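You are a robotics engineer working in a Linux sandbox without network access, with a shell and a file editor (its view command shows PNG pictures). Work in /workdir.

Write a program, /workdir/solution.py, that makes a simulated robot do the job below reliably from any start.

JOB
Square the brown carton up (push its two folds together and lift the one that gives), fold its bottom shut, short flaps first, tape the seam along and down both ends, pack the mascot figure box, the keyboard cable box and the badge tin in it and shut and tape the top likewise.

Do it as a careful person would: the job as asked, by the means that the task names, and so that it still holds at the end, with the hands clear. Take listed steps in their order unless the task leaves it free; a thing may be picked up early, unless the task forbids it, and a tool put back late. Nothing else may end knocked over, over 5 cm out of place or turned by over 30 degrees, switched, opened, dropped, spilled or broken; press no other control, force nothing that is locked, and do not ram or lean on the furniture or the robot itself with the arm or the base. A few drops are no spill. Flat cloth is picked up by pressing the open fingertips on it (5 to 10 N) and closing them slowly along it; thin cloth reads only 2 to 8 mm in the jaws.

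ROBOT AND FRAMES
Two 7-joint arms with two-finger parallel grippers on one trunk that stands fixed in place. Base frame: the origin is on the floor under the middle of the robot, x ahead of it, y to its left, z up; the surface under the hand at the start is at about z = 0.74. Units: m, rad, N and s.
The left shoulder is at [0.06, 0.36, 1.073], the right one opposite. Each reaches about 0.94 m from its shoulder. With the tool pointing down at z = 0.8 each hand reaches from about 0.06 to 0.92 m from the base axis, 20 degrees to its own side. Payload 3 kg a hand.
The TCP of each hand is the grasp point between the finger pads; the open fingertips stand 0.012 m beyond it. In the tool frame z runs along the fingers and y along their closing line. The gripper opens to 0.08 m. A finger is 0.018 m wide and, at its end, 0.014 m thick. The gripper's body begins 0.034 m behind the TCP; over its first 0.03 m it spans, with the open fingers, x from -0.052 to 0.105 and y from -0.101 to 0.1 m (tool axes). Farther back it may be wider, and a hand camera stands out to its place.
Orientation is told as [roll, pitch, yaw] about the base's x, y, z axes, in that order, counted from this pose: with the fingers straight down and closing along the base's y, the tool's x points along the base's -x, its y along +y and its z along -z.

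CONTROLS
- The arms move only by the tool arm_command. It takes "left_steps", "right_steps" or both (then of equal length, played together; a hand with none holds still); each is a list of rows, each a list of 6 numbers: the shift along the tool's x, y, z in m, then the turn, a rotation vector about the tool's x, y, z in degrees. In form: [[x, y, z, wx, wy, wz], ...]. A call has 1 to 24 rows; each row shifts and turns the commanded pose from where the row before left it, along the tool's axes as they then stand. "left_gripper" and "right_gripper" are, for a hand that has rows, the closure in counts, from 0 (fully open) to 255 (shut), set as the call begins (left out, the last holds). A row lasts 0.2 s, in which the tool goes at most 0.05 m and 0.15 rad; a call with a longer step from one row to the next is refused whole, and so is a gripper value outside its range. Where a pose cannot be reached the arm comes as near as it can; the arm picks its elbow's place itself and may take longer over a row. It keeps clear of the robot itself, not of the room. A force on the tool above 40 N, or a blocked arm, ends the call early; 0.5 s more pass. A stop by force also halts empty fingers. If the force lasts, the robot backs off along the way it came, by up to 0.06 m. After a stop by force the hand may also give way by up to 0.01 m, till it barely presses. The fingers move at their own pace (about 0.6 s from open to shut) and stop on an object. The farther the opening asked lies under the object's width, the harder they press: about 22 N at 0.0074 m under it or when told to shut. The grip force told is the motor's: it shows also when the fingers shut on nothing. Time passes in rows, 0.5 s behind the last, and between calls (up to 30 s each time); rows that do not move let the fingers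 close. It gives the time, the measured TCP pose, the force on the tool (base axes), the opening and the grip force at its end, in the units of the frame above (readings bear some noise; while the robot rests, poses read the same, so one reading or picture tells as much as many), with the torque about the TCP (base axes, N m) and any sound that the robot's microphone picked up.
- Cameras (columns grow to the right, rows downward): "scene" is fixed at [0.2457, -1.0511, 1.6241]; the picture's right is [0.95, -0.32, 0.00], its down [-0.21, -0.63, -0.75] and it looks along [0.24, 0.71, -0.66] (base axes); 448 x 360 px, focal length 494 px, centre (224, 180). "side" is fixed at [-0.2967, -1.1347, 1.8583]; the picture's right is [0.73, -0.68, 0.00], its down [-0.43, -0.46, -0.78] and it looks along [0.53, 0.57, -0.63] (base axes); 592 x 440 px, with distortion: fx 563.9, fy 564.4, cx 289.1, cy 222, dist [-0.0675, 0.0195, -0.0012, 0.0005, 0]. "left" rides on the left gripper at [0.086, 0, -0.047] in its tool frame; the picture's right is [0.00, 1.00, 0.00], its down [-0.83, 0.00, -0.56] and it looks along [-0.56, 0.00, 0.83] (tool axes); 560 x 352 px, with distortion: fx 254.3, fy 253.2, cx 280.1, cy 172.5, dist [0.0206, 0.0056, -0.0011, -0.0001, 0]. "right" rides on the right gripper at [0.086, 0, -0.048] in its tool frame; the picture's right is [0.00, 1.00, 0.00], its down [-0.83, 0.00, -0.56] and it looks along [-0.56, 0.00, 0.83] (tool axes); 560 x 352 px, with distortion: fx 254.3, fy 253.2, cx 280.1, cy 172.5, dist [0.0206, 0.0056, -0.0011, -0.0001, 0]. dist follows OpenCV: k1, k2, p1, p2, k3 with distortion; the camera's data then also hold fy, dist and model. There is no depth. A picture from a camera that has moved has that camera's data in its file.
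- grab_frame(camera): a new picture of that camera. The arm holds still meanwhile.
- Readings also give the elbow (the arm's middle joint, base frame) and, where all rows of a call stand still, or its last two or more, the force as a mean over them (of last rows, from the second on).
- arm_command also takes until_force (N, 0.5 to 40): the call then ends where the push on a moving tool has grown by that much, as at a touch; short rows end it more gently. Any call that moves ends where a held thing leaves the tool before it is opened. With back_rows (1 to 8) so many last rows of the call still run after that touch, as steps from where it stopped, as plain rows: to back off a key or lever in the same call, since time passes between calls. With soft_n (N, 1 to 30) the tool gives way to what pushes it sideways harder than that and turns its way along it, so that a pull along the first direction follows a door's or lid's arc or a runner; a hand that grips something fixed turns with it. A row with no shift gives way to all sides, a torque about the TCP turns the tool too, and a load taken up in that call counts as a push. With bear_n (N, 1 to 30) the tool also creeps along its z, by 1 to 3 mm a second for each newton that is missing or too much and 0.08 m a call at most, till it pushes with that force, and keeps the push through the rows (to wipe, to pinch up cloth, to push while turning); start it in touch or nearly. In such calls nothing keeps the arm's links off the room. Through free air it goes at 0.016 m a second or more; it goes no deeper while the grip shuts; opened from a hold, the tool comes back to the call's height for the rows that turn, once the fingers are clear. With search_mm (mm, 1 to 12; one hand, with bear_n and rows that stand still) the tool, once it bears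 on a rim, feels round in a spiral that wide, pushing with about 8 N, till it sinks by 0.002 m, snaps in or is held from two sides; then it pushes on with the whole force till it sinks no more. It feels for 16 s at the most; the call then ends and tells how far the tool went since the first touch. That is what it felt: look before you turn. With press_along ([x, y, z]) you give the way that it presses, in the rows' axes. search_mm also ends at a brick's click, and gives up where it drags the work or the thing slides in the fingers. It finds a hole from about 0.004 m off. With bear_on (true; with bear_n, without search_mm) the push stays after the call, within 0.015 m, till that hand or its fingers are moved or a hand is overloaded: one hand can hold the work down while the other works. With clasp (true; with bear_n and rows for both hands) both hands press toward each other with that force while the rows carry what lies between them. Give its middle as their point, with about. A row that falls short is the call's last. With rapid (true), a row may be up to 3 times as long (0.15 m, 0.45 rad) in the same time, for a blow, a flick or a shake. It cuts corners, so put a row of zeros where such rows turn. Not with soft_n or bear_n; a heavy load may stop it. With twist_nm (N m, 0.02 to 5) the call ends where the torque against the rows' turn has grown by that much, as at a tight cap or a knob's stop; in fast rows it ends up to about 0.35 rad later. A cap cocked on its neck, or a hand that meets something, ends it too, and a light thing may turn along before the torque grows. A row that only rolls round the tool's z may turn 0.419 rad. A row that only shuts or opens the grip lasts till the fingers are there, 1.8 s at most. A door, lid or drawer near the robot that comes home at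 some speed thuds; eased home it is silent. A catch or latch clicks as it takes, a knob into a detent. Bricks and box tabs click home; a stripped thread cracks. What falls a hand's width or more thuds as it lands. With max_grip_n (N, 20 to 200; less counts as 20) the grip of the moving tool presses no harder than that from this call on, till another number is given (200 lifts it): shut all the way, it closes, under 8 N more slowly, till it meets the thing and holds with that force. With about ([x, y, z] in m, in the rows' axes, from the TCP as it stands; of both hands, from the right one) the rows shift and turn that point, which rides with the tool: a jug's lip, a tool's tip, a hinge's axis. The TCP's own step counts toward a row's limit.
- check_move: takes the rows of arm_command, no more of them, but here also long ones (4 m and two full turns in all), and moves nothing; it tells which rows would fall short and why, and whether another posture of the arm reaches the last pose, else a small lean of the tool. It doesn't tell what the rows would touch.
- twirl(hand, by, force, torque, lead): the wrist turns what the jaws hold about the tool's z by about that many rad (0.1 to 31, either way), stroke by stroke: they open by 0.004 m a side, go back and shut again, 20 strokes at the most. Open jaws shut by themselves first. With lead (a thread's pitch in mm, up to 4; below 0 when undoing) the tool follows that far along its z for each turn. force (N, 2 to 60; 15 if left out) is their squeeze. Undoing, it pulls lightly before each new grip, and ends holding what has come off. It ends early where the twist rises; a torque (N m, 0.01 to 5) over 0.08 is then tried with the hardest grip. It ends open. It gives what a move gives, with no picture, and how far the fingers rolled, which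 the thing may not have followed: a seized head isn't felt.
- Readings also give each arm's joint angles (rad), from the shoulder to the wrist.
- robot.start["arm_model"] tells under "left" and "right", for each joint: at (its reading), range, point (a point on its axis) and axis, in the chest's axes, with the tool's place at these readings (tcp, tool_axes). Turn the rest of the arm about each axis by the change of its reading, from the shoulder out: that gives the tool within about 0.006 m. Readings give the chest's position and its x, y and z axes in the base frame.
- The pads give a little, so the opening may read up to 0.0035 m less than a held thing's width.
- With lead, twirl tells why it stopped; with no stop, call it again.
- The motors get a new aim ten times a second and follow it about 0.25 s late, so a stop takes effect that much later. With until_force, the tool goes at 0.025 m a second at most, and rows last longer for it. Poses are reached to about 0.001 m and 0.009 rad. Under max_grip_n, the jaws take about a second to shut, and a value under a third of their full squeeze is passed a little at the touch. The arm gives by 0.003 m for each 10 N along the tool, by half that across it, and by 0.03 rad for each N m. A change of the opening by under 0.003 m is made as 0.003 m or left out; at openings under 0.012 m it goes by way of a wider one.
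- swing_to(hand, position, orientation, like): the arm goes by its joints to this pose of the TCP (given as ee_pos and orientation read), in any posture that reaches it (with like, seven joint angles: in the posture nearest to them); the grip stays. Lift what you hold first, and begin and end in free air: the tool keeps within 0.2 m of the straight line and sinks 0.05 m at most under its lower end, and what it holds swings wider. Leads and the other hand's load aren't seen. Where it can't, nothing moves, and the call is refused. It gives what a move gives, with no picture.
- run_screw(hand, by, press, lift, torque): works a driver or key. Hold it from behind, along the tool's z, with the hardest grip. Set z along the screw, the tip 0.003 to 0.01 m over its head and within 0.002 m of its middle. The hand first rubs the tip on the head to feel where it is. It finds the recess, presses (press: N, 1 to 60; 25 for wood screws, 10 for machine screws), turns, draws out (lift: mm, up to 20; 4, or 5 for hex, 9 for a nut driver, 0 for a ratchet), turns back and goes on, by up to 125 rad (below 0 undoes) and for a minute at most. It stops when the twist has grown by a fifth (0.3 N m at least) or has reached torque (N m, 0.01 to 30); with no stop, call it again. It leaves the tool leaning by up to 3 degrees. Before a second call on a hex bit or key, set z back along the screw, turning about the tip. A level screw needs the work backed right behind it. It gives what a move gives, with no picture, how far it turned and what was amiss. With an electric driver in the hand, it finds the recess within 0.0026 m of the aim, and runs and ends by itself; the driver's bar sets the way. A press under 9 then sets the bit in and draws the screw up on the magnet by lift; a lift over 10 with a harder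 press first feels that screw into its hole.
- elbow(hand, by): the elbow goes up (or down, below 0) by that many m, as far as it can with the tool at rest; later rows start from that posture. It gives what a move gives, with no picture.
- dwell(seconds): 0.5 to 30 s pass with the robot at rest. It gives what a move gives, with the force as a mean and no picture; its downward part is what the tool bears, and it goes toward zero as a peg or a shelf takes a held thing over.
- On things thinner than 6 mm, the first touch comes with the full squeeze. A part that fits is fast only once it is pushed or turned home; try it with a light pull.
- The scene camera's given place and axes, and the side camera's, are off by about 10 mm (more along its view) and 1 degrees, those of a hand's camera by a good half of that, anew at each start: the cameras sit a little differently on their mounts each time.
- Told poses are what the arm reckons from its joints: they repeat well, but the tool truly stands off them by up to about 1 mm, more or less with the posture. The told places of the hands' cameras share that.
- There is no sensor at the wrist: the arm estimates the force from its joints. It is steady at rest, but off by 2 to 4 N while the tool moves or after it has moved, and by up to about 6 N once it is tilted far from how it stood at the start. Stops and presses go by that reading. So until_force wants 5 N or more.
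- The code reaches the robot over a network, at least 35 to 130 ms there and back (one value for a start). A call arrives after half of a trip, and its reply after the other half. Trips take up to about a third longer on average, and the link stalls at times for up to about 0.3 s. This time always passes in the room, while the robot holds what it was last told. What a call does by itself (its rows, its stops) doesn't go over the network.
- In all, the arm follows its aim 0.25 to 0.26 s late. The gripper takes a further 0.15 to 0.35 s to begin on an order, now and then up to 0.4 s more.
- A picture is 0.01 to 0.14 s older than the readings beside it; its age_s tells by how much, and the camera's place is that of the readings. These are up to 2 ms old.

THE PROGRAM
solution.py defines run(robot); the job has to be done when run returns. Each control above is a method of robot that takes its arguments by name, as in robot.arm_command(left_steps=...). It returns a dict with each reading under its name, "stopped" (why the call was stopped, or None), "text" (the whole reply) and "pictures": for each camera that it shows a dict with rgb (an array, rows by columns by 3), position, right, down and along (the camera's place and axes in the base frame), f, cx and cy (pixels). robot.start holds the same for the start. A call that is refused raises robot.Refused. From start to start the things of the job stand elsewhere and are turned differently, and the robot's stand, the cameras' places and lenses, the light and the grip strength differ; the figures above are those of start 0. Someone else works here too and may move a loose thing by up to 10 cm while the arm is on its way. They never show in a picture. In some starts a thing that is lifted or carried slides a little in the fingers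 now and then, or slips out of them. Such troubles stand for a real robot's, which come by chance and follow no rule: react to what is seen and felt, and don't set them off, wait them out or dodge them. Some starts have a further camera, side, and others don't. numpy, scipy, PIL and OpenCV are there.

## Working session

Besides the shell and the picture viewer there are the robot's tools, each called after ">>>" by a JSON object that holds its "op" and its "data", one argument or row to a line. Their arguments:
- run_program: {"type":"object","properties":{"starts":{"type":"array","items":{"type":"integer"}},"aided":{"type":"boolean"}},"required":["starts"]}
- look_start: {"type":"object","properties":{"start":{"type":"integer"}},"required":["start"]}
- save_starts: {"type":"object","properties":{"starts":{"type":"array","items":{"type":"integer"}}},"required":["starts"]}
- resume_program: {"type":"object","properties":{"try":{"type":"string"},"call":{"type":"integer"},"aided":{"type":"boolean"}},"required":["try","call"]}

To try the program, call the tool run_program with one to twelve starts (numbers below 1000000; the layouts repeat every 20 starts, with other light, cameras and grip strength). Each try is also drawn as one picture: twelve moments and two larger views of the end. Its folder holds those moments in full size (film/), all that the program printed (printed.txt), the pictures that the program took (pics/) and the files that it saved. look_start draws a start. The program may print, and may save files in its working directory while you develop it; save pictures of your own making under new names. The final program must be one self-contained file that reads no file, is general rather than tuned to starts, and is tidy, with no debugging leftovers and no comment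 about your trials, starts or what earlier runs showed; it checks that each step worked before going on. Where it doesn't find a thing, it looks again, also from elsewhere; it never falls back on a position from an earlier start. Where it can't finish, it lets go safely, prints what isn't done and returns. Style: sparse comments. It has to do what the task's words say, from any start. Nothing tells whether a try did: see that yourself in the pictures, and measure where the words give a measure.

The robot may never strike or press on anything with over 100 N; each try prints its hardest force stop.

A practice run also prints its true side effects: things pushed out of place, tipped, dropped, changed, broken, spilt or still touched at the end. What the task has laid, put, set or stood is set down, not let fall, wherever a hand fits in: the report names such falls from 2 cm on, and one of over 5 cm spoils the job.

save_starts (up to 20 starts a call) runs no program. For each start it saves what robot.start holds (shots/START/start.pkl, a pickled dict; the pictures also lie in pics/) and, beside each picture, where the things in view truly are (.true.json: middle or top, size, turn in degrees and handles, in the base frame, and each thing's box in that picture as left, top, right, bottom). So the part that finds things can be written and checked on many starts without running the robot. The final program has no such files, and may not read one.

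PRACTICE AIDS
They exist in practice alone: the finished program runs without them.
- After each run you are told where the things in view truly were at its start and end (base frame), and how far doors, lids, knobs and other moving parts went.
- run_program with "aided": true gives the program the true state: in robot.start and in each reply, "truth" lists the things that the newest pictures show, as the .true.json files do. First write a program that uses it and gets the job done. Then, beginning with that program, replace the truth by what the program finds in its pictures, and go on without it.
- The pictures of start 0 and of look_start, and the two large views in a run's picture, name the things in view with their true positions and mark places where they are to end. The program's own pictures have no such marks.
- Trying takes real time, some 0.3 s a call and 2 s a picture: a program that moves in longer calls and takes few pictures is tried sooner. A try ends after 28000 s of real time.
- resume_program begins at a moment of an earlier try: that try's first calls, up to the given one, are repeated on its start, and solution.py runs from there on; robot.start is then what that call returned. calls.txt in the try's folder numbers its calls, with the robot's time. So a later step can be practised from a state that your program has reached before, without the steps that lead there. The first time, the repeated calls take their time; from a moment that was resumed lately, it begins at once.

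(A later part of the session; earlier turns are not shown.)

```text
truly, at the end (base frame, m): brown carton middle [0.564, -0.177, 0.792], turned -57.0 degrees; mascot figure box middle [0.503, -0.191, 0.767], turned -147.0 degrees; brown carton inside top [0.5, -0.219, 0.748], turned -57.0 degrees; keyboard cable box middle [0.536, -0.237, 0.763], turned -149.0 degrees; badge tin middle [0.54, -0.206, 0.8], turned 72.0 degrees; red tape gun middle [0.534, -0.524, 0.769], turned 10.0 degrees; brown carton right top flap middle [0.537, -0.277, 0.839], turned to 90.0 degrees (shut 90.0, open 0.0); brown carton back top flap middle [0.467, -0.24, 0.843], turned to 90.3 degrees (shut 90.0, open 0.0); brown carton right wall middle [0.558, -0.309, 0.792], turned to 89.9 degrees (shut 90.0, open 0.0); prize board middle [0.461, 0.1, 0.743], turned 170.0 degrees; brown carton back wall middle [0.435, -0.261, 0.792], turned to 90.1 degrees (shut 90.0, open 0.0); brown carton front top flap middle [0.532, -0.198, 0.843], turned to 90.3 degrees (shut 90.0, open 0.0); purple lead middle [0.655, 0.295, 0.743]; brown carton left top flap middle [0.462, -0.161, 0.839], turned to 90.0 degrees (shut 90.0, open 0.0); purple plug middle [0.634, 0.434, 0.745], turned 0.0 degrees; brown carton back bottom flap middle [0.467, -0.24, 0.742], turned to 90.0 degrees (shut 90.0, open 0.0)
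truly, parts that move: brown carton back bottom flap turns from 90 (shut) to 0 (open) degrees: 0 at the start, 0 to 90.3 on the way, 90 at the end; brown carton back wall turns from 90 (shut) to 0 (open) degrees: 178 at the start, 45 to 178 on the way, 90.1 at the end; brown carton right bottom flap turns from 90 (shut) to 0 (open) degrees: -0 at the start, -0 to 122.8 on the way, 89.7 at the end; brown carton right wall turns from 90 (shut) to 0 (open) degrees: 2 at the start, 2 to 135 on the way, 89.9 at the end; brown carton front bottom flap turns from 90 (shut) to 0 (open) degrees: 0 at the start, -2.1 to 90.3 on the way, 90 at the end; brown carton left bottom flap turns from 90 (shut) to 0 (open) degrees: 0 at the start, 0 to 121.7 on the way, 89.7 at the end; brown carton left wall turns from 90 (shut) to 0 (open) degrees: 2 at the start, 2 to 135 on the way, 89.9 at the end; brown carton back top flap turns from 90 (shut) to 0 (open) degrees: 0 at the start, -0.2 to 90.3 on the way, 90.3 at the end
Done

start 142: the program ran to its end; ended at 1068 s after 662 calls; force stops 0; side effects: none; picture: runs/102_start142/film.png
truly, at the start (base frame, m): brown carton middle [0.415, -0.075, 0.742], turned -90.0 degrees; mascot figure box middle [0.322, 0.142, 0.767], turned 88.0 degrees; brown carton inside top [0.37, -0.075, 0.818], turned -90.0 degrees; keyboard cable box middle [0.416, 0.132, 0.762], turned 84.0 degrees; badge tin middle [0.51, 0.122, 0.761], turned 84.0 degrees; brown carton back top flap middle [0.504, -0.225, 0.751], turned to 0.0 degrees (shut 90.0, open 0.0); carton leaflet middle [0.787, -0.148, 0.873], turned -80.0 degrees; brown carton back wall middle [0.415, -0.225, 0.751], turned to 178.0 degrees (shut 90.0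, open 0.0); brown carton front top flap middle [0.504, -0.075, 0.742], turned to 0.0 degrees (shut 90.0, open 0.0); brown carton left top flap middle [0.5, -0.045, 0.748], turned to 0.0 degrees (shut 90.0, open 0.0); purple lead middle [0.555, 0.395, 0.743]; red tape gun middle [0.434, -0.409, 0.769], turned 17.0 degrees; blue lead middle [0.634, 0.395, 0.743]; brown carton left wall middle [0.415, -0.045, 0.748], turned to 2.0 degrees (shut 90.0, open 0.0); prize board middle [0.416, 0.132, 0.743], turned 84.0 degrees; brown carton back bottom flap middle [0.326, -0.225, 0.751], turned to 0.0 degrees (shut 90.0, open 0.0)
truly, at the end (base frame, m): brown carton middle [0.528, -0.068, 0.792], turned -57.0 degrees; mascot figure box middle [0.464, -0.081, 0.767], turned 33.0 degrees; brown carton inside top [0.464, -0.11, 0.748], turned -57.0 degrees; keyboard cable box middle [0.5, -0.125, 0.763], turned 33.0 degrees; badge tin middle [0.506, -0.101, 0.798], turned -1.0 degrees; red tape gun middle [0.434, -0.409, 0.769], turned 17.0 degrees; prize board middle [0.416, 0.132, 0.743], turned 84.0 degrees; purple t-shirt middle [0.663, -0.611, 0.784], its own corners (two of the hem, then the upper outer ends) [[0.655, -0.518, 0.743], [0.681, -0.622, 0.742], [0.534, -0.531, 0.752], [0.722, -0.543, 0.741]], the middle of its top edge [0.631, -0.722, 0.745], 12% lying open; brown carton left top flap middle [0.427, -0.052, 0.839], turned to 90.0 degrees (shut 90.0, open 0.0); purple lead middle [0.555, 0.395, 0.743]; brown carton left wall middle [0.406, -0.02, 0.792], turned to 89.9 degrees (shut 90.0, open 0.0); brown carton front top flap middle [0.496, -0.089, 0.843], turned to 90.3 degrees (shut 90.0, open 0.0); blue lead middle [0.634, 0.395, 0.743]; brown carton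 right top flap middle [0.501, -0.168, 0.839], turned to 90.0 degrees (shut 90.0, open 0.0); brown carton right wall middle [0.522, -0.2, 0.792], turned to 89.9 degrees (shut 90.0, open 0.0); brown carton back top flap middle [0.431, -0.131, 0.843], turned to 90.3 degrees (shut 90.0, open 0.0)
truly, parts that move: brown carton back top flap turns from 90 (shut) to 0 (open) degrees: 0 at the start, -1.2 to 90.3 on the way, 90.3 at the end; brown carton back wall turns from 90 (shut) to 0 (open) degrees: 178 at the start, 45 to 178 on the way, 90.1 at the end; brown carton front top flap turns from 90 (shut) to 0 (open) degrees: 0 at the start, -2 to 90.3 on the way, 90.3 at the end; brown carton left top flap turns from 90 (shut) to 0 (open) degrees: 0 at the start, -3.5 to 119.2 on the way, 90 at the end; brown carton left wall turns from 90 (shut) to 0 (open) degrees: 2 at the start, 2 to 135 on the way, 89.9 at the end; brown carton back bottom flap turns from 90 (shut) to 0 (open) degrees: 0 at the start, 0 to 90.3 on the way, 90 at the end; brown carton right wall turns from 90 (shut) to 0 (open) degrees: 2 at the start, 2 to 135 on the way, 89.9 at the end; brown carton right bottom flap turns from 90 (shut) to 0 (open) degrees: -0 at the start, -0 to 122.5 on the way, 89.7 at the end
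Done

start 143: the program ran to its end; ended at 1009 s after 622 calls; force stops 0; side effects: none; picture: runs/102_start143/film.png
truly, at the start (base frame, m): brown carton middle [0.493, -0.116, 0.742], turned -69.0 degrees; mascot figure box middle [0.609, 0.123, 0.767], turned -84.0 degrees; brown carton inside top [0.451, -0.132, 0.818], turned -69.0 degrees; keyboard cable box middle [0.514, 0.12, 0.762], turned -88.0 degrees; badge tin middle [0.419, 0.117, 0.761], turned -88.0 degrees; brown carton back wall middle [0.546, -0.256, 0.751], turned to 178.0 degrees (shut 90.0, open 0.0); brown carton back bottom flap middle [0.463, -0.288, 0.751], turned to 0.0 degrees (shut 90.0, open 0.0); brown carton back top flap middle [0.629, -0.224, 0.751], turned to 0.0 degrees (shut 90.0, open 0.0); brown carton front bottom flap middle [0.41, -0.148, 0.742], turned to 0.0 degrees (shut 90.0, open 0.0); prize board middle [0.514, 0.12, 0.743], turned -88.0 degrees; red tape gun middle [0.556, -0.465, 0.769], turned 6.0 degrees; brown carton left wall middle [0.482, -0.088, 0.748], turned to 2.0 degrees (shut 90.0, open 0.0); brown carton left bottom flap middle [0.403, -0.119, 0.748], turned to 0.0 degrees (shut 90.0, open 0.0); brown carton front top flap middle [0.576, -0.084, 0.742], turned to 0.0 degrees (shut 90.0, open 0.0); brown carton left top flap middle [0.561, -0.058, 0.748], turned to 0.0 degrees (shut 90.0, open 0.0); purple lead middle [0.655, 0.345, 0.743]
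truly, at the end (base frame, m): brown carton middle [0.552, -0.083, 0.792], turned -57.0 degrees; mascot figure box middle [0.489, -0.098, 0.767], turned -147.0 degrees; brown carton inside top [0.488, -0.125, 0.748], turned -57.0 degrees; keyboard cable box middle [0.523, -0.143, 0.763], turned 32.0 degrees; badge tin middle [0.53, -0.118, 0.798], turned 175.0 degrees; red tape gun middle [0.557, -0.465, 0.769], turned 6.0 degrees; prize board middle [0.514, 0.12, 0.743], turned -88.0 degrees; brown carton left top flap middle [0.45, -0.068, 0.839], turned to 90.0 degrees (shut 90.0, open 0.0); brown carton left wall middle [0.429, -0.036, 0.792], turned to 89.8 degrees (shut 90.0, open 0.0); brown carton right top flap middle [0.525, -0.183, 0.839], turned to 90.0 degrees (shut 90.0, open 0.0); purple lead middle [0.655, 0.345, 0.743]; brown carton right wall middle [0.546, -0.215, 0.792], turned to 89.8 degrees (shut 90.0, open 0.0); brown carton front top flap middle [0.52, -0.104, 0.843], turned to 90.3 degrees (shut 90.0, open 0.0); brown carton back top flap middle [0.456, -0.147, 0.843], turned to 90.3 degrees (shut 90.0, open 0.0); purple t-shirt middle [0.763, -0.662, 0.784], its own corners (two of the hem, then the upper outer ends) [[0.755, -0.568, 0.743], [0.781, -0.672, 0.742], [0.634, -0.581, 0.752], [0.822, -0.593, 0.741]], the middle of its top edge [0.731, -0.772, 0.745], 12% lying open
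truly, parts that move: brown carton back wall turns from 90 (shut) to 0 (open) degrees: 178 at the start, 45 to 178 on the way, 90.2 at the end; brown carton back bottom flap turns from 90 (shut) to 0 (open) degrees: 0 at the start, 0 to 90.3 on the way, 90 at the end; brown carton back top flap turns from 90 (shut) to 0 (open) degrees: 0 at the start, -1 to 90.3 on the way, 90.3 at the end; brown carton front bottom flap turns from 90 (shut) to 0 (open) degrees: 0 at the start, -2.2 to 90.3 on the way, 90 at the end; brown carton left wall turns from 90 (shut) to 0 (open) degrees: 2 at the start, 2 to 135 on the way, 89.8 at the end; brown carton left bottom flap turns from 90 (shut) to 0 (open) degrees: 0 at the start, 0 to 119.2 on the way, 89.7 at the end; brown carton front top flap turns from 90 (shut) to 0 (open) degrees: 0 at the start, -2 to 90.3 on the way, 90.3 at the end; brown carton left top flap turns from 90 (shut) to 0 (open) degrees: 0 at the start, -3.4 to 119.8 on the way, 90 at the end
Done

start 144: the program ran to its end; ended at 1032 s after 620 calls; force stops 0; side effects: none; picture: runs/102_start144/film.png
truly, at the start (base frame, m): mascot figure box middle [0.512, 0.142, 0.767], turned -83.0 degrees; brown carton inside top [0.364, -0.118, 0.818], turned -87.0 degrees; keyboard cable box middle [0.417, 0.137, 0.762], turned -87.0 degrees; badge tin middle [0.323, 0.131, 0.761], turned -87.0 degrees; brown carton back top flap middle [0.506, -0.26, 0.751], turned to 0.0 degrees (shut 90.0, open 0.0); brown carton back wall middle [0.418, -0.265, 0.751], turned to 178.0 degrees (shut 90.0, open 0.0); brown carton right wall middle [0.419, -0.295, 0.744], turned to 2.0 degrees (shut 90.0, open 0.0); red tape gun middle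 [0.43, -0.448, 0.769], turned 7.0 degrees; brown carton back bottom flap middle [0.329, -0.27, 0.751], turned to 0.0 degrees (shut 90.0, open 0.0); brown carton right bottom flap middle [0.334, -0.3, 0.744], turned to -0.0 degrees (shut 90.0, open 0.0); field recorder middle [0.78, 0.235, 0.77], turned -90.0 degrees; blue lead middle [0.634, 0.345, 0.743]; purple lead middle [0.555, 0.345, 0.743]; brown carton front top flap middle [0.497, -0.11, 0.742], turned to 0.0 degrees (shut 90.0, open 0.0); brown carton left top flap middle [0.492, -0.08, 0.748], turned to 0.0 degrees (shut 90.0, open 0.0); brown carton left wall middle [0.407, -0.085, 0.748], turned to 2.0 degrees (shut 90.0, open 0.0)
truly, at the end (base frame, m): brown carton middle [0.52, -0.059, 0.792], turned -57.0 degrees; mascot figure box middle [0.456, -0.073, 0.767], turned -147.0 degrees; brown carton inside top [0.456, -0.101, 0.748], turned -57.0 degrees; keyboard cable box middle [0.49, -0.114, 0.763], turned -147.0 degrees; red tape gun middle [0.429, -0.449, 0.769], turned 6.0 degrees; prize board middle [0.417, 0.137, 0.743], turned -87.0 degrees; purple lead middle [0.555, 0.345, 0.743]; brown carton left top flap middle [0.418, -0.044, 0.839], turned to 90.0 degrees (shut 90.0, open 0.0); purple t-shirt middle [0.663, -0.661, 0.784], its own corners (two of the hem, then the upper outer ends) [[0.655, -0.568, 0.743], [0.681, -0.672, 0.742], [0.534, -0.581, 0.752], [0.722, -0.593, 0.741]], the middle of its top edge [0.631, -0.772, 0.745], 12% lying open; brown carton left wall middle [0.397, -0.012, 0.792], turned to 89.8 degrees (shut 90.0, open 0.0); blue lead middle [0.634, 0.345, 0.743]; brown carton front top flap middle [0.488, -0.08, 0.843], turned to 90.3 degrees (shut 90.0, open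 0.0); purple plug middle [0.534, 0.485, 0.745], turned 0.0 degrees; brown carton right top flap middle [0.493, -0.159, 0.839], turned to 90.0 degrees (shut 90.0, open 0.0); purple plug middle [0.576, 0.485, 0.745], turned 0.0 degrees; brown carton right wall middle [0.514, -0.191, 0.792], turned to 89.8 degrees (shut 90.0, open 0.0)
truly, parts that move: brown carton back top flap turns from 90 (shut) to 0 (open) degrees: 0 at the start, -0.9 to 90.3 on the way, 90.3 at the end; brown carton back wall turns from 90 (shut) to 0 (open) degrees: 178 at the start, 45 to 178 on the way, 90.2 at the end; brown carton right wall turns from 90 (shut) to 0 (open) degrees: 2 at the start, 2 to 135 on the way, 89.8 at the end; brown carton back bottom flap turns from 90 (shut) to 0 (open) degrees: 0 at the start, 0 to 90.3 on the way, 90 at the end; brown carton right bottom flap turns from 90 (shut) to 0 (open) degrees: -0 at the start, -0 to 118.9 on the way, 89.7 at the end; brown carton front top flap turns from 90 (shut) to 0 (open) degrees: 0 at the start, -1.9 to 90.3 on the way, 90.3 at the end; brown carton left top flap turns from 90 (shut) to 0 (open) degrees: 0 at the start, -3.9 to 121.9 on the way, 90 at the end; brown carton left wall turns from 90 (shut) to 0 (open) degrees: 2 at the start, 2 to 135 on the way, 89.8 at the end
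Done

start 145: the program ran to its end; ended at 1027 s after 624 calls; force stops 0; side effects: none; picture: runs/102_start145/film.png
truly, at the start (base frame, m): brown carton middle [0.443, -0.136, 0.742], turned -101.0 degrees; mascot figure box middle [0.405, 0.078, 0.767], turned -158.0 degrees; brown carton inside top [0.399, -0.128, 0.818], turned -101.0 degrees; keyboard cable box middle [0.376, 0.168, 0.762], turned -162.0 degrees; badge tin middle [0.347, 0.258, 0.761], turned -162.0 degrees; brown carton back top flap middle [0.502, -0.3, 0.751], turned to 0.0 degrees (shut 90.0, open 0.0); brown carton back wall middle [0.414, -0.283, 0.751], turned to 178.0 degrees (shut 90.0, open 0.0); brown carton front top flap middle [0.53, -0.153, 0.742], turned to 0.0 degrees (shut 90.0, open 0.0); brown carton right wall middle [0.409, -0.313, 0.744], turned to 2.0 degrees (shut 90.0, open 0.0); brown carton left top flap middle [0.532, -0.122, 0.748], turned to 0.0 degrees (shut 90.0, open 0.0); blue lead middle [0.634, 0.345, 0.743]; carton leaflet middle [0.765, -0.215, 0.873], turned -87.0 degrees; purple lead middle [0.555, 0.345, 0.743]; field recorder middle [0.78, 0.235, 0.77], turned -90.0 degrees; brown carton left wall middle [0.448, -0.106, 0.748], turned to 2.0 degrees (shut 90.0, open 0.0); headphone amp middle [0.78, 0.365, 0.777], turned -90.0 degrees
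truly, at the end (base frame, m): brown carton middle [0.529, -0.084, 0.792], turned -57.0 degrees; mascot figure box middle [0.466, -0.097, 0.767], turned -147.0 degrees; brown carton inside top [0.464, -0.125, 0.748], turned -57.0 degrees; keyboard cable box middle [0.5, -0.141, 0.763], turned -150.0 degrees; badge tin middle [0.509, -0.118, 0.798], turned 96.0 degrees; red tape gun middle [0.469, -0.484, 0.769], turned 4.0 degrees; prize board middle [0.376, 0.168, 0.743], turned -162.0 degrees; purple lead middle [0.555, 0.345, 0.743]; purple t-shirt middle [0.663, -0.662, 0.784], its own corners (two of the hem, then the upper outer ends) [[0.655, -0.568, 0.743], [0.681, -0.672, 0.742], [0.534, -0.581, 0.752], [0.722, -0.593, 0.741]], the middle of its top edge [0.631, -0.772, 0.745], 12% lying open; brown carton left top flap middle [0.427, -0.067, 0.839], turned to 90.0 degrees (shut 90.0, open 0.0); brown carton left wall middle [0.406, -0.035, 0.792], turned to 89.9 degrees (shut 90.0, open 0.0); blue lead middle [0.634, 0.345, 0.743]; brown carton right top flap middle [0.501, -0.183, 0.839], turned to 90.0 degrees (shut 90.0, open 0.0); brown carton right wall middle [0.521, -0.215, 0.792], turned to 89.9 degrees (shut 90.0, open 0.0); purple plug middle [0.534, 0.484, 0.745], turned 0.0 degrees; brown carton front top flap middle [0.496, -0.104, 0.843], turned to 90.3 degrees (shut 90.0, open 0.0)
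truly, parts that move: brown carton back top flap turns from 90 (shut) to 0 (open) degrees: 0 at the start, -0.1 to 90.3 on the way, 90.3 at the end; brown carton back wall turns from 90 (shut) to 0 (open) degrees: 178 at the start, 45 to 178 on the way, 90.1 at the end; brown carton front top flap turns from 90 (shut) to 0 (open) degrees: 0 at the start, 0 to 90.3 on the way, 90.3 at the end; brown carton right wall turns from 90 (shut) to 0 (open) degrees: 2 at the start, 2 to 135 on the way, 89.9 at the end; brown carton left top flap turns from 90 (shut) to 0 (open) degrees: 0 at the start, -3.9 to 119.2 on the way, 90 at the end; brown carton left wall turns from 90 (shut) to 0 (open) degrees: 2 at the start, 2 to 135 on the way, 89.9 at the end; brown carton right bottom flap turns from 90 (shut) to 0 (open) degrees: -0 at the start, -0 to 119.5 on the way, 89.7 at the end; brown carton back bottom flap turns from 90 (shut) to 0 (open) degrees: 0 at the start, -0.3 to 90.3 on the way, 90 at the end
Done

start 146: the program ran to its end; ended at 1092 s after 636 calls; force stops 0; side effects: none; picture: runs/102_start146/film.png
truly, at the start (base frame, m): brown carton middle [0.564, -0.187, 0.742], turned -114.0 degrees; mascot figure box middle [0.735, 0.062, 0.767], turned -90.0 degrees; brown carton inside top [0.523, -0.169, 0.818], turned -114.0 degrees; keyboard cable box middle [0.64, 0.068, 0.762], turned -94.0 degrees; badge tin middle [0.545, 0.075, 0.761], turned -94.0 degrees; prize board middle [0.64, 0.068, 0.743], turned -94.0 degrees; brown carton back top flap middle [0.583, -0.36, 0.751], turned to 0.0 degrees (shut 90.0, open 0.0); brown carton right top flap middle [0.567, -0.386, 0.744], turned to -0.0 degrees (shut 90.0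, open 0.0); brown carton back wall middle [0.502, -0.323, 0.751], turned to 178.0 degrees (shut 90.0, open 0.0); brown carton right wall middle [0.489, -0.351, 0.744], turned to 2.0 degrees (shut 90.0, open 0.0); red tape gun middle [0.609, -0.524, 0.769], turned 9.0 degrees; brown carton left bottom flap middle [0.499, -0.124, 0.748], turned to 0.0 degrees (shut 90.0, open 0.0); brown carton front top flap middle [0.645, -0.223, 0.742], turned to 0.0 degrees (shut 90.0, open 0.0); brown carton left top flap middle [0.653, -0.194, 0.748], turned to 0.0 degrees (shut 90.0, open 0.0); brown carton back bottom flap middle [0.421, -0.287, 0.751], turned to 0.0 degrees (shut 90.0, open 0.0); brown carton front bottom flap middle [0.483, -0.15, 0.742], turned to 0.0 degrees (shut 90.0, open 0.0)
truly, at the end (base frame, m): brown carton middle [0.618, -0.119, 0.792], turned -57.0 degrees; mascot figure box middle [0.553, -0.13, 0.767], turned -147.0 degrees; brown carton inside top [0.553, -0.16, 0.748], turned -57.0 degrees; keyboard cable box middle [0.587, -0.175, 0.763], turned -149.0 degrees; badge tin middle [0.596, -0.155, 0.798], turned 165.0 degrees; red tape gun middle [0.61, -0.523, 0.769], turned 9.0 degrees; brown carton right top flap middle [0.59, -0.218, 0.839], turned to 90.0 degrees (shut 90.0, open 0.0); brown carton back top flap middle [0.521, -0.182, 0.843], turned to 90.3 degrees (shut 90.0, open 0.0); brown carton right wall middle [0.611, -0.251, 0.792], turned to 89.9 degrees (shut 90.0, open 0.0); brown carton back wall middle [0.489, -0.202, 0.792], turned to 90.1 degrees (shut 90.0, open 0.0); brown carton left wall middle [0.495, -0.071, 0.792], turned to 89.9 degrees (shut 90.0, open 0.0); brown carton left top flap middle [0.516, -0.103,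 0.839], turned to 90.0 degrees (shut 90.0, open 0.0); prize board middle [0.64, 0.068, 0.743], turned -94.0 degrees; purple lead middle [0.705, 0.295, 0.743]
truly, parts that move: brown carton back top flap turns from 90 (shut) to 0 (open) degrees: 0 at the start, -0.9 to 90.3 on the way, 90.3 at the end; brown carton right top flap turns from 90 (shut) to 0 (open) degrees: -0 at the start, -1 to 111.8 on the way, 90 at the end; brown carton back wall turns from 90 (shut) to 0 (open) degrees: 178 at the start, 45 to 178 on the way, 90.1 at the end; brown carton right wall turns from 90 (shut) to 0 (open) degrees: 2 at the start, 2 to 135 on the way, 89.9 at the end; brown carton left bottom flap turns from 90 (shut) to 0 (open) degrees: 0 at the start, 0 to 121.3 on the way, 89.7 at the end; brown carton front top flap turns from 90 (shut) to 0 (open) degrees: 0 at the start, -2 to 90.3 on the way, 90.3 at the end; brown carton left top flap turns from 90 (shut) to 0 (open) degrees: 0 at the start, -4.2 to 119.2 on the way, 90 at the end; brown carton back bottom flap turns from 90 (shut) to 0 (open) degrees: 0 at the start, -0.5 to 90.3 on the way, 90 at the end
Done

start 147: the program ran to its end; ended at 1022 s after 624 calls; force stops 0; side effects: none; picture: runs/102_start147/film.png
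truly, at the start (base frame, m): brown carton middle [0.511, -0.201, 0.742], turned -78.0 degrees; mascot figure box middle [0.583, 0.029, 0.767], turned -90.0 degrees; brown carton inside top [0.467, -0.21, 0.818], turned -78.0 degrees; keyboard cable box middle [0.488, 0.036, 0.762], turned -94.0 degrees; badge tin middle [0.394, 0.043, 0.761], turned -94.0 degrees; blue lead middle [0.684, 0.245, 0.743]; purple lead middle [0.605, 0.245, 0.743]; brown carton back bottom flap middle [0.456, -0.366, 0.751], turned to 0.0 degrees (shut 90.0, open 0.0); field recorder middle [0.83, 0.135, 0.77], turned -90.0 degrees; brown carton right bottom flap middle [0.467, -0.395, 0.744], turned to -0.0 degrees (shut 90.0, open 0.0); brown carton back wall middle [0.543, -0.347, 0.751], turned to 178.0 degrees (shut 90.0, open 0.0); headphone amp middle [0.83, 0.265, 0.777], turned -90.0 degrees; brown carton front bottom flap middle [0.424, -0.22, 0.742], turned to 0.1 degrees (shut 90.0, open 0.0); prize board middle [0.488, 0.036, 0.743], turned -94.0 degrees; brown carton left bottom flap middle [0.421, -0.19, 0.748], turned to 0.0 degrees (shut 90.0, open 0.0); blue plug middle [0.664, 0.395, 0.747], turned 0.0 degrees
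truly, at the end (base frame, m): brown carton middle [0.565, -0.167, 0.792], turned -57.0 degrees; mascot figure box middle [0.501, -0.181, 0.767], turned -147.0 degrees; brown carton inside top [0.5, -0.209, 0.748], turned -57.0 degrees; keyboard cable box middle [0.538, -0.228, 0.763], turned -149.0 degrees; badge tin middle [0.545, -0.205, 0.798], turned 165.0 degrees; red tape gun middle [0.531, -0.535, 0.769], turned 18.0 degrees; brown carton right top flap middle [0.538, -0.266, 0.839], turned to 90.0 degrees (shut 90.0, open 0.0); brown carton back top flap middle [0.468, -0.23, 0.843], turned to 90.3 degrees (shut 90.0, open 0.0); brown carton right wall middle [0.559, -0.298, 0.792], turned to 89.9 degrees (shut 90.0, open 0.0); purple lead middle [0.605, 0.245, 0.743]; brown carton back wall middle [0.436, -0.251, 0.792], turned to 90.1 degrees (shut 90.0, open 0.0); purple plug middle [0.584, 0.385, 0.745], turned 0.0 degrees; prize board middle [0.488, 0.036, 0.743], turned -94.0 degrees; brown carton front top flap middle [0.533, -0.188, 0.843], turned to 90.3 degrees (shut 90.0, open 0.0); purple plug middle [0.626, 0.385, 0.745], turned 0.0 degrees; brown carton right bottom flap middle [0.538, -0.266, 0.745], turned to 89.7 degrees (shut 90.0, open 0.0)
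truly, parts that move: brown carton back bottom flap turns from 90 (shut) to 0 (open) degrees: 0 at the start, 0 to 90.3 on the way, 90 at the end; brown carton right bottom flap turns from 90 (shut) to 0 (open) degrees: -0 at the start, -0 to 120.9 on the way, 89.7 at the end; brown carton back wall turns from 90 (shut) to 0 (open) degrees: 178 at the start, 45 to 178 on the way, 90.1 at the end; brown carton front bottom flap turns from 90 (shut) to 0 (open) degrees: 0.1 at the start, -2.1 to 90.3 on the way, 90 at the end; brown carton left bottom flap turns from 90 (shut) to 0 (open) degrees: 0 at the start, 0 to 119.7 on the way, 89.7 at the end; brown carton back top flap turns from 90 (shut) to 0 (open) degrees: 0 at the start, -0.4 to 90.3 on the way, 90.3 at the end; brown carton left wall turns from 90 (shut) to 0 (open) degrees: 2 at the start, 2 to 135 on the way, 89.9 at the end; brown carton front top flap turns from 90 (shut) to 0 (open) degrees: 0.1 at the start, -2 to 90.3 on the way, 90.3 at the end
Done
```

```bash
cd /workdir && cat tools/endsheet.py tools/botsheet.py && python3 tools/endsheet.py 102 0 12 && cp v/a.png v/end102.png && python3 tools/botsheet.py 102 0 12 && cp v/a.png v/bot102.png; ls runs/102_start132 runs/102_start132/film
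```

```text
import sys,glob,re,json,numpy as np
from PIL import Image,ImageDraw
runs=sorted(glob.glob(f'runs/{sys.argv[1]}_start*'))[int(sys.argv[2]):int(sys.argv[3])]
W,H=330,260
S=Image.new('RGB',(4*W,(len(runs)+1)//2*H))
for i,r in enumerate(runs):
    for j,h in enumerate(('left','right')):
        f=sorted(glob.glob(f'{r}/pics/*_{h}.png'),key=lambda f:int(re.findall(r'(\d+)_\w+\.png',f)[0]))[-1]
        im=Image.open(f).convert('RGB').crop((150,60,410,265)).resize((W,H),Image.LANCZOS)
        ImageDraw.Draw(im).text((3,3),r[-3:]+' '+h,fill='yellow')
        S.paste(im,((i%2*2+j)*W,i//2*H))
S.save('v/a.png')
import sys,glob,re,json,numpy as np
from PIL import Image,ImageDraw
runs=sorted(glob.glob(f'runs/{sys.argv[1]}_start*'))[int(sys.argv[2]):int(sys.argv[3])]
W,H=300,240
S=Image.new('RGB',(4*W,(len(runs)+1)//2*H))
num=lambda f:int(re.findall(r'(\d+)_\w+\.png',f)[0])
for i,r in enumerate(runs):
    L={num(f):f for f in glob.glob(f'{r}/pics/*_left.png')}; R={num(f):f for f in glob.glob(f'{r}/pics/*_right.png')}
    pairs=[k for k in sorted(L) if k+1 in R]
    # a look at the carton turned for taping has the left camera far to the near-left of the right one
    def skew(k):
        a,b=(np.array(json.load(open(f[:-3]+'json'))['position']) for f in (L[k],R[k+1])); d=a-b
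        return np.degrees(np.arctan2(d[1],d[0])) if abs(a[2]-1.16)<.03 and abs(np.linalg.norm(d)-.46)<.02 else np.nan
    sk=[(k,skew(k)) for k in pairs]; sk=[(k,s) for k,s in sk if s==s]
    first=next(j for j,(k,s) in enumerate(sk) if s>110 and j>3)
    j=first
    while not (sk[j][1]>110 and sk[j+1][1]<95 and sum(s>110 for _,s in sk[first:j+1])>=4): j+=1
    k=sk[j][0]
    for m,f in enumerate((L[k],R[k+1])):
        im=Image.open(f).convert('RGB').crop((110,10,450,282)).resize((W,H),Image.LANCZOS)
        ImageDraw.Draw(im).text((3,3),f'{r[-3:]} {num(f)}',fill='yellow'); S.paste(im,((i%2*2+m)*W,i//2*H))
S.save('v/a.png')
runs/102_start132:
calls.txt
film
film.png
pics
printed.txt
solution.py

runs/102_start132/film:
00_0s.png
01_53s.png
02_92s.png
03_134s.png
04_191s.png
05_265s.png
06_330s.png
07_461s.png
08_641s.png
09_790s.png
10_923s.png
11_1043s.png
```

View /workdir/v/end102.png

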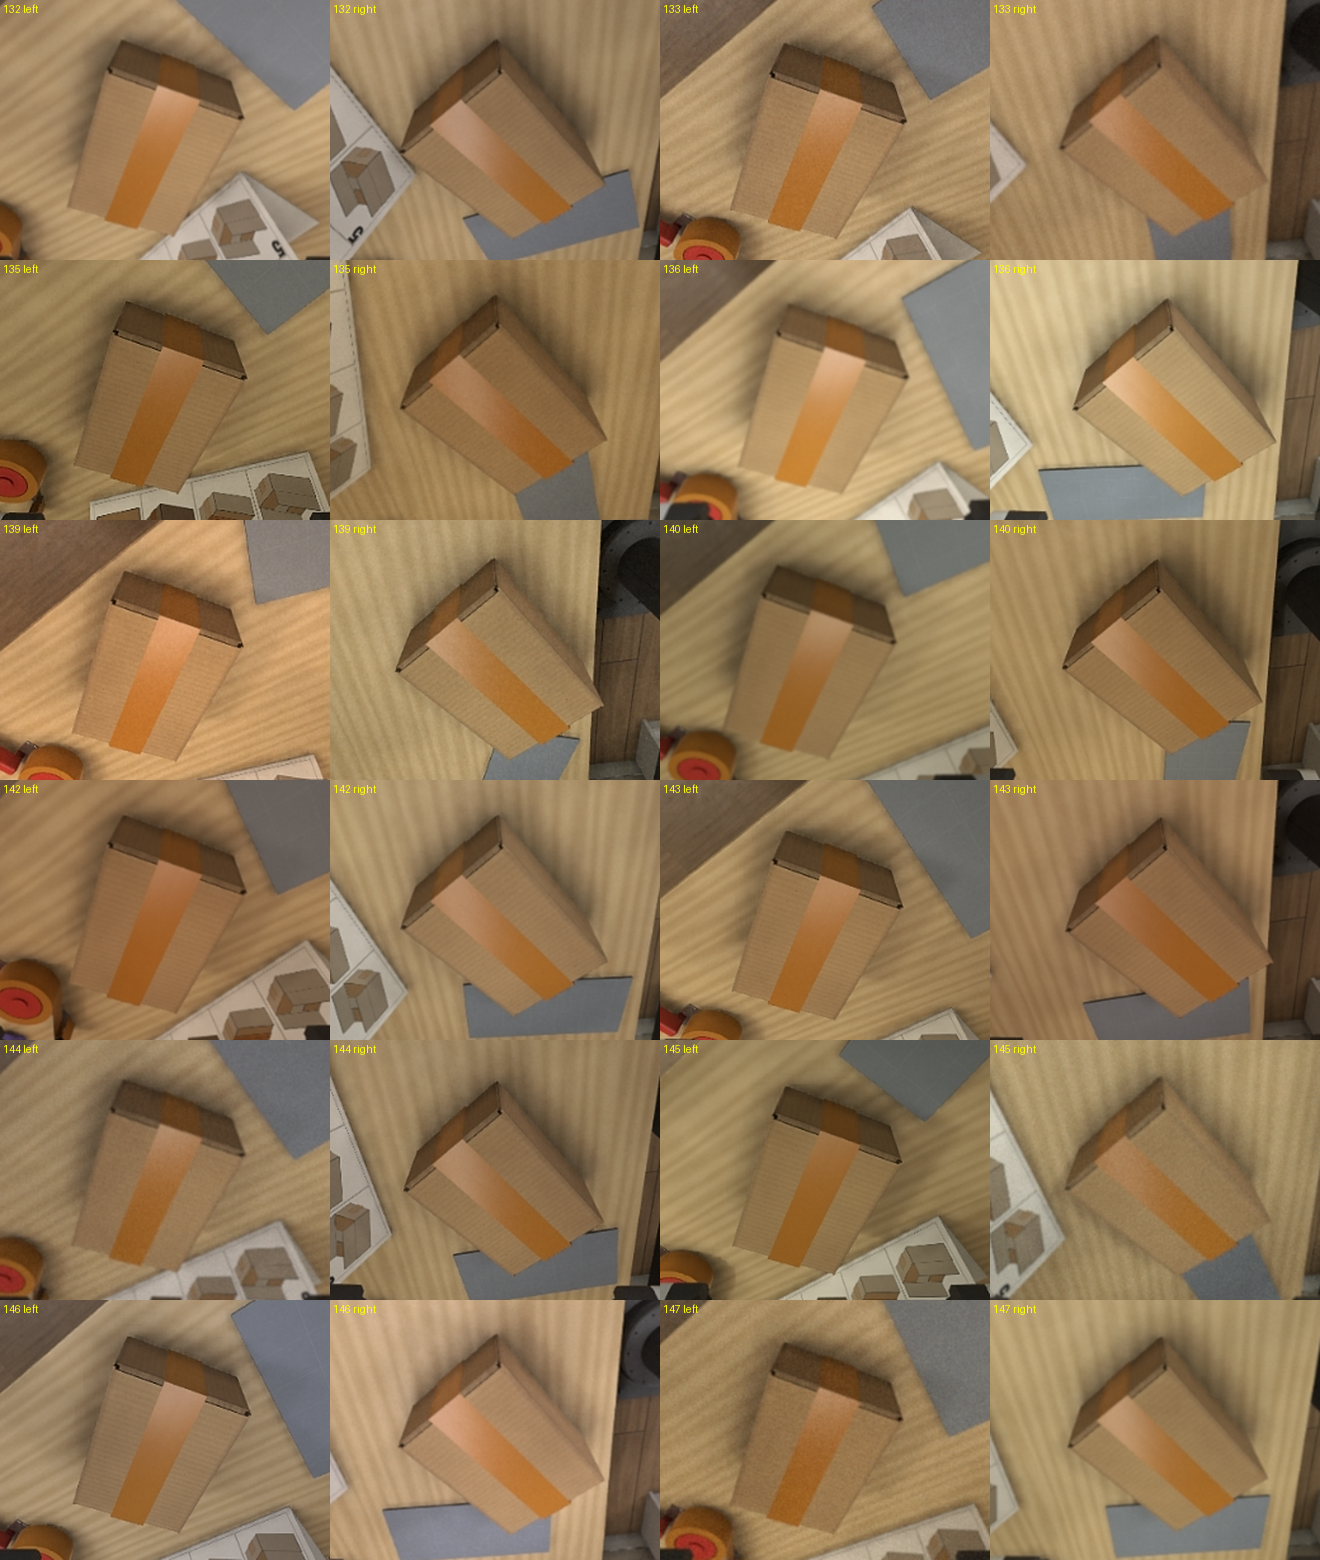

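View /workdir/v/bot102.png

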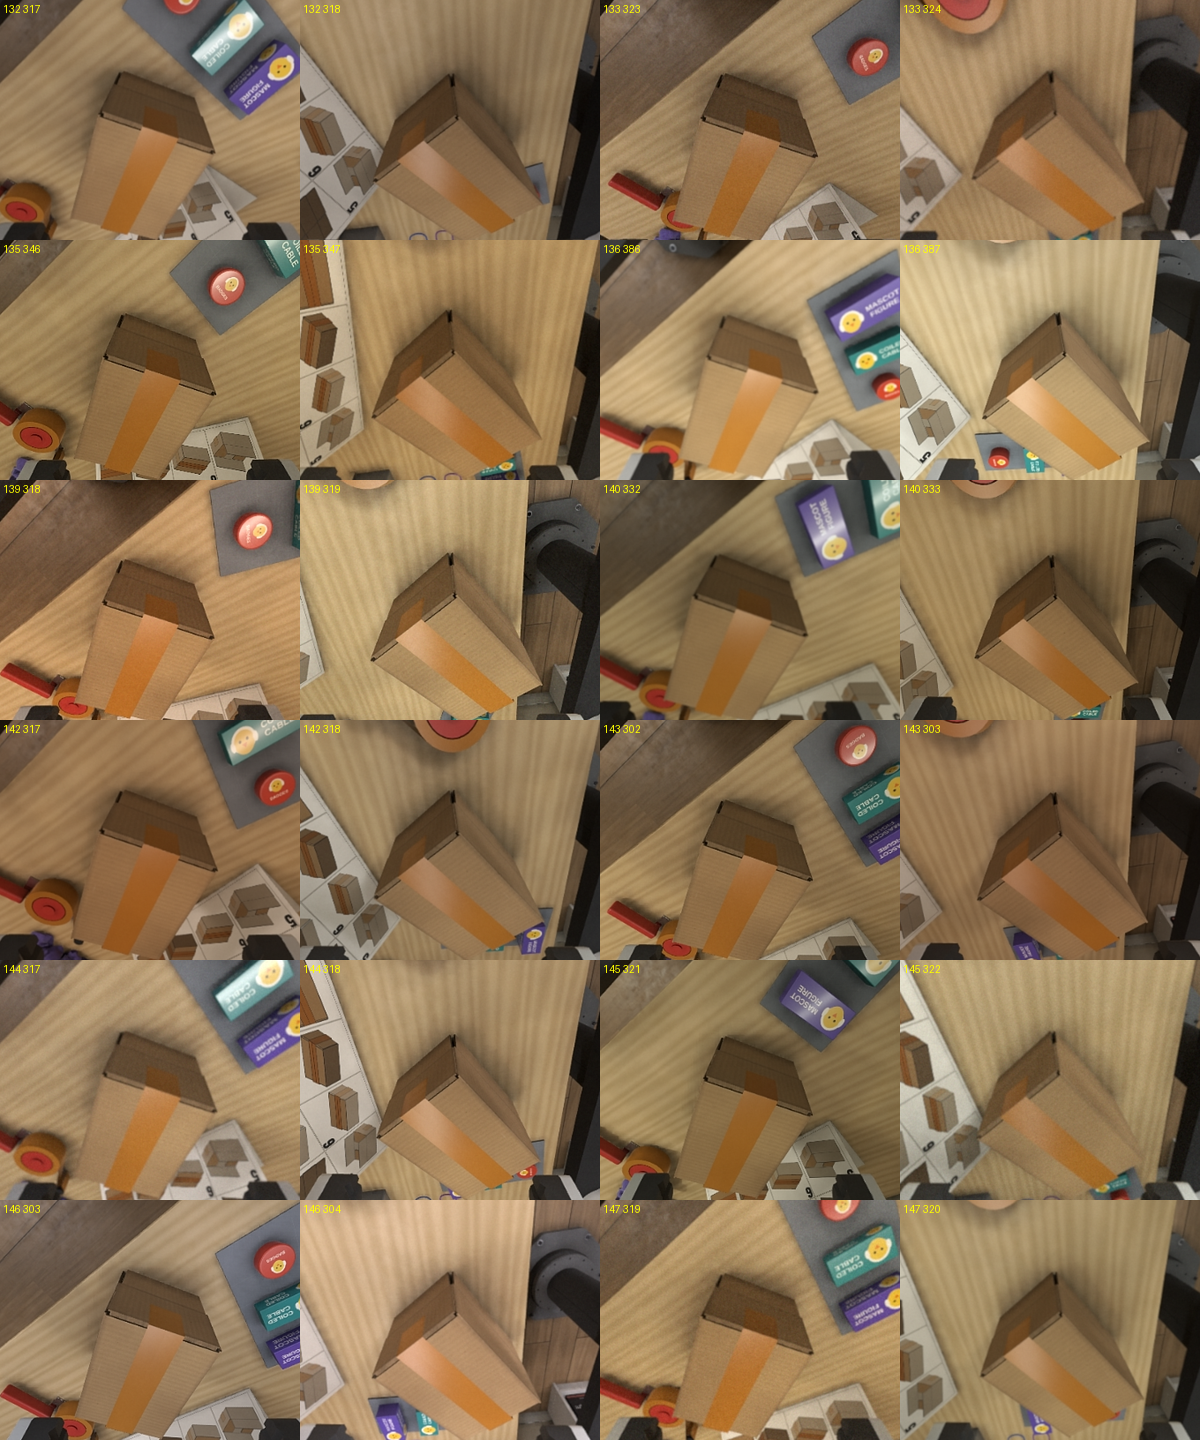

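```bash
cd /workdir && head -5 runs/102_start136/calls.txt | cut -c1-200; for r in runs/102_start*; do echo "$r: left-the-tool $(grep -c 'left the tool' $r/calls.txt) thud $(grep -ci 'thud' $r/calls.txt)"; done; cat tools/grabs.py; grep -n "grab_frame" runs/102_start144/calls.txt | sed -n '50,110p' | cut -c1-80
```

```text
1 1.0 s arm_command
2 3.0 s swing_to
3 4.5 s swing_to
4 5.3 s arm_command
5 5.4 s grab_frame
runs/102_start132: left-the-tool 0 thud 0
runs/102_start133: left-the-tool 0 thud 0
runs/102_start135: left-the-tool 0 thud 0
runs/102_start136: left-the-tool 0 thud 0
runs/102_start139: left-the-tool 0 thud 0
runs/102_start140: left-the-tool 0 thud 0
runs/102_start142: left-the-tool 0 thud 0
runs/102_start143: left-the-tool 0 thud 0
runs/102_start144: left-the-tool 0 thud 0
runs/102_start145: left-the-tool 0 thud 0
runs/102_start146: left-the-tool 0 thud 0
runs/102_start147: left-the-tool 0 thud 0
import sys,glob,re
from PIL import Image,ImageDraw
r=glob.glob('runs/'+sys.argv[1]+'*')[0]; a,b=int(sys.argv[2]),int(sys.argv[3])
calls=[l.split() for l in open(r+'/calls.txt') if re.match(r'\d+ [\d.]+ s',l)]
g=[c for c in calls if c[-1]=='grab_frame']
P=sorted(glob.glob(r+'/pics/*.png'),key=lambda f:int(re.findall(r'(\d+)_\w+\.png',f)[0])); P=P[len(P)-len(g):]
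sel=[(c,f) for c,f in zip(g,P) if a<=int(c[0])<=b]
W,H=350,220; S=Image.new('RGB',(4*W,(len(sel)+3)//4*H))
for i,(c,f) in enumerate(sel):
    im=Image.open(f).convert('RGB').resize((W,H),Image.LANCZOS); ImageDraw.Draw(im).text((3,3),f'call {c[0]} t{c[1]} {f.split("/")[-1]}',fill='yellow'); S.paste(im,(i%4*W,i//4*H))
S.save('v/a.png')
236:236 384.7 s grab_frame
241:241 393.2 s grab_frame
255:255 428.8 s grab_frame
264:264 444.9 s grab_frame
266:266 446.8 s grab_frame
274:274 455.0 s grab_frame
275:275 455.1 s grab_frame
277:277 456.6 s grab_frame
278:278 456.7 s grab_frame
291:291 478.0 s grab_frame
292:292 478.1 s grab_frame
313:313 528.9 s grab_frame
314:314 529.0 s grab_frame
316:316 531.7 s grab_frame
317:317 531.8 s grab_frame
331:331 551.3 s grab_frame
332:332 551.4 s grab_frame
337:337 557.5 s grab_frame
339:339 560.7 s grab_frame
345:345 572.2 s grab_frame
355:355 590.9 s grab_frame
356:356 591.0 s grab_frame
358:358 593.1 s grab_frame
359:359 593.2 s grab_frame
364:364 599.5 s grab_frame
366:366 602.9 s grab_frame
372:372 614.4 s grab_frame
382:382 633.0 s grab_frame
383:383 633.1 s grab_frame
385:385 635.1 s grab_frame
386:386 635.2 s grab_frame
391:391 641.4 s grab_frame
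393:393 643.4 s grab_frame
399:399 653.9 s grab_frame
409:409 672.2 s grab_frame
410:410 672.3 s grab_frame
412:412 674.2 s grab_frame
413:413 674.3 s grab_frame
426:426 695.0 s grab_frame
427:427 695.1 s grab_frame
455:455 753.4 s grab_frame
456:456 753.5 s grab_frame
458:458 755.0 s grab_frame
459:459 755.2 s grab_frame
472:472 778.2 s grab_frame
473:473 778.3 s grab_frame
476:476 781.8 s grab_frame
482:482 791.1 s grab_frame
484:484 792.9 s grab_frame
492:492 806.6 s grab_frame
497:497 815.4 s grab_frame
511:511 850.7 s grab_frame
520:520 867.0 s grab_frame
522:522 868.8 s grab_frame
530:530 877.5 s grab_frame
531:531 877.6 s grab_frame
544:544 902.6 s grab_frame
545:545 902.7 s grab_frame
558:558 928.5 s grab_frame
559:559 928.7 s grab_frame
562:562 932.2 s grab_frame
```

```bash
cd /workdir && cat > tools/counts.py <<'E'
"""Per try: robot time, calls, and single (one-hand) pictures; more than the usual number points to a retry."""
import sys,glob,re
for r in sorted(glob.glob(f'runs/{sys.argv[1]}_start*')):
    P=sorted(glob.glob(r+'/pics/*.png'),key=lambda f:int(re.findall(r'(\d+)_\w+\.png',f)[0]))
    calls=[l.split() for l in open(r+'/calls.txt') if re.match(r'\d+ [\d.]+ s',l)]
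    g=[int(c[0]) for c in calls if c[-1]=='grab_frame']; P=P[len(P)-len(g):]
    single=[(k,f[-9:-4].strip('_')) for k,f in zip(g,P) if k-1 not in g and k+1 not in g]
    print(r[-3:],len(calls),'single left',sum(h=='left' for _,h in single),[k for k,h in single if h=='left'],'single right',sum(h=='right' for _,h in single))
E
python3 tools/counts.py 102; python3 tools/grabs.py 102_start144 385 427
```

```text
132 649 single left 6 [338, 340, 365, 367, 392, 394] single right 35
133 628 single left 6 [343, 345, 371, 373, 399, 401] single right 35
135 663 single left 6 [365, 367, 393, 395, 420, 422] single right 35
136 715 single left 6 [432, 434, 459, 461, 486, 488] single right 45
139 624 single left 6 [338, 340, 366, 368, 394, 396] single right 35
140 650 single left 6 [350, 352, 377, 379, 406, 408] single right 35
142 662 single left 9 [337, 339, 364, 366, 391, 393, 400, 404, 406] single right 35
143 622 single left 9 [324, 326, 351, 353, 362, 366, 368, 393, 395] single right 35
144 620 single left 6 [337, 339, 364, 366, 391, 393] single right 35
145 624 single left 6 [327, 329, 354, 356, 381, 383] single right 35
146 636 single left 6 [324, 326, 351, 353, 378, 380] single right 35
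147 624 single left 6 [339, 341, 366, 368, 393, 395] single right 35
```

View /workdir/v/a.png

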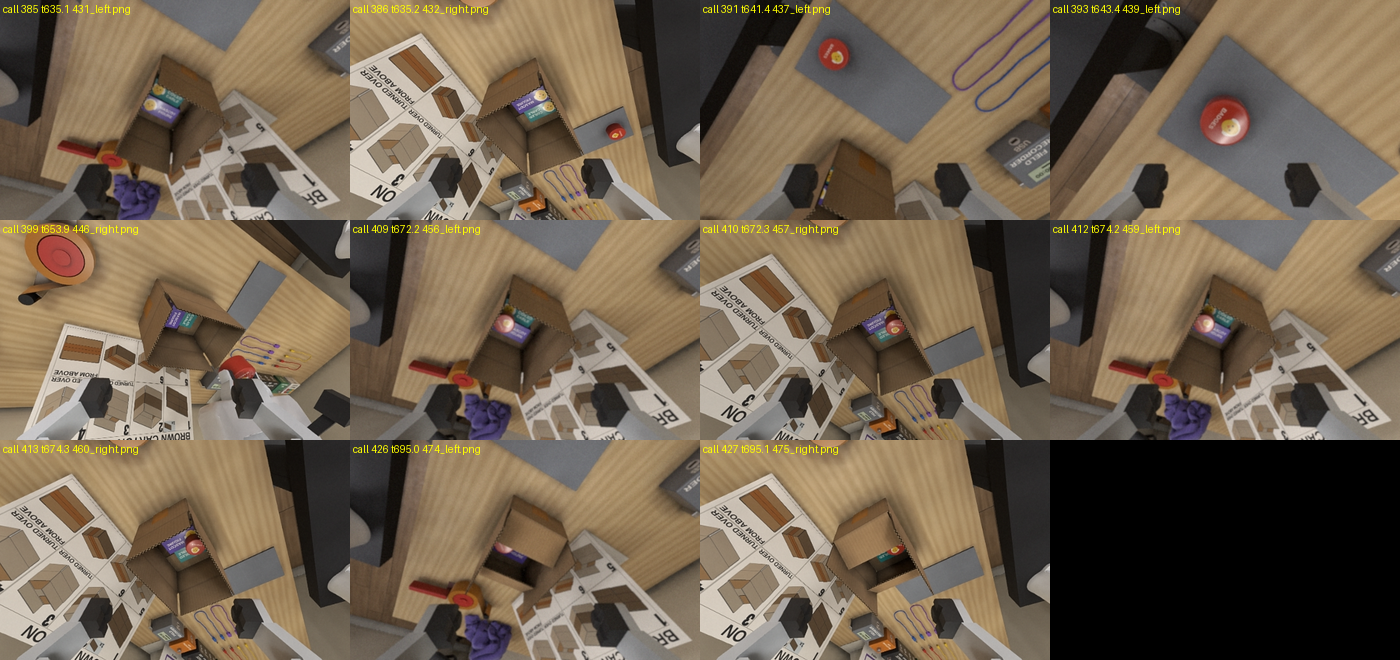

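```bash
cd /workdir && python3 tools/grabs.py 102_start142 391 407 && cp v/a.png v/b.png && python3 tools/grabs.py 102_start143 351 369 && python3 -c "
from PIL import Image
a,b=Image.open('v/b.png'),Image.open('v/a.png'); S=Image.new('RGB',(a.width,a.height+b.height)); S.paste(a,(0,0)); S.paste(b,(0,a.height)); S.save('v/a.png')"; sed -n 391,407p runs/102_start142/calls.txt | tr '\n' ';'; echo; sed -n 351,369p runs/102_start143/calls.txt | tr '\n' ';'
```

```text
391 637.5 s grab_frame;392 639.3 s arm_command;393 639.3 s grab_frame;394 640.5 s arm_command;395 642.4 s arm_command;396 644.1 s arm_command;397 645.6 s arm_command;398 647.6 s arm_command;399 648.5 s arm_command;400 648.6 s grab_frame;401 649.7 s arm_command;402 651.0 s swing_to;403 651.8 s arm_command;404 651.8 s grab_frame;405 653.6 s arm_command;406 653.6 s grab_frame;407 654.8 s arm_command;
351 564.0 s grab_frame;352 567.3 s arm_command;353 567.4 s grab_frame;354 568.9 s arm_command;355 570.8 s arm_command;356 572.7 s arm_command;357 574.8 s arm_command;358 576.5 s arm_command;359 577.6 s arm_command;360 579.4 s swing_to;361 580.4 s arm_command;362 580.4 s grab_frame;363 581.9 s arm_command;364 583.3 s swing_to;365 584.0 s arm_command;366 584.1 s grab_frame;367 587.5 s arm_command;368 587.5 s grab_frame;369 589.1 s arm_command;
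```

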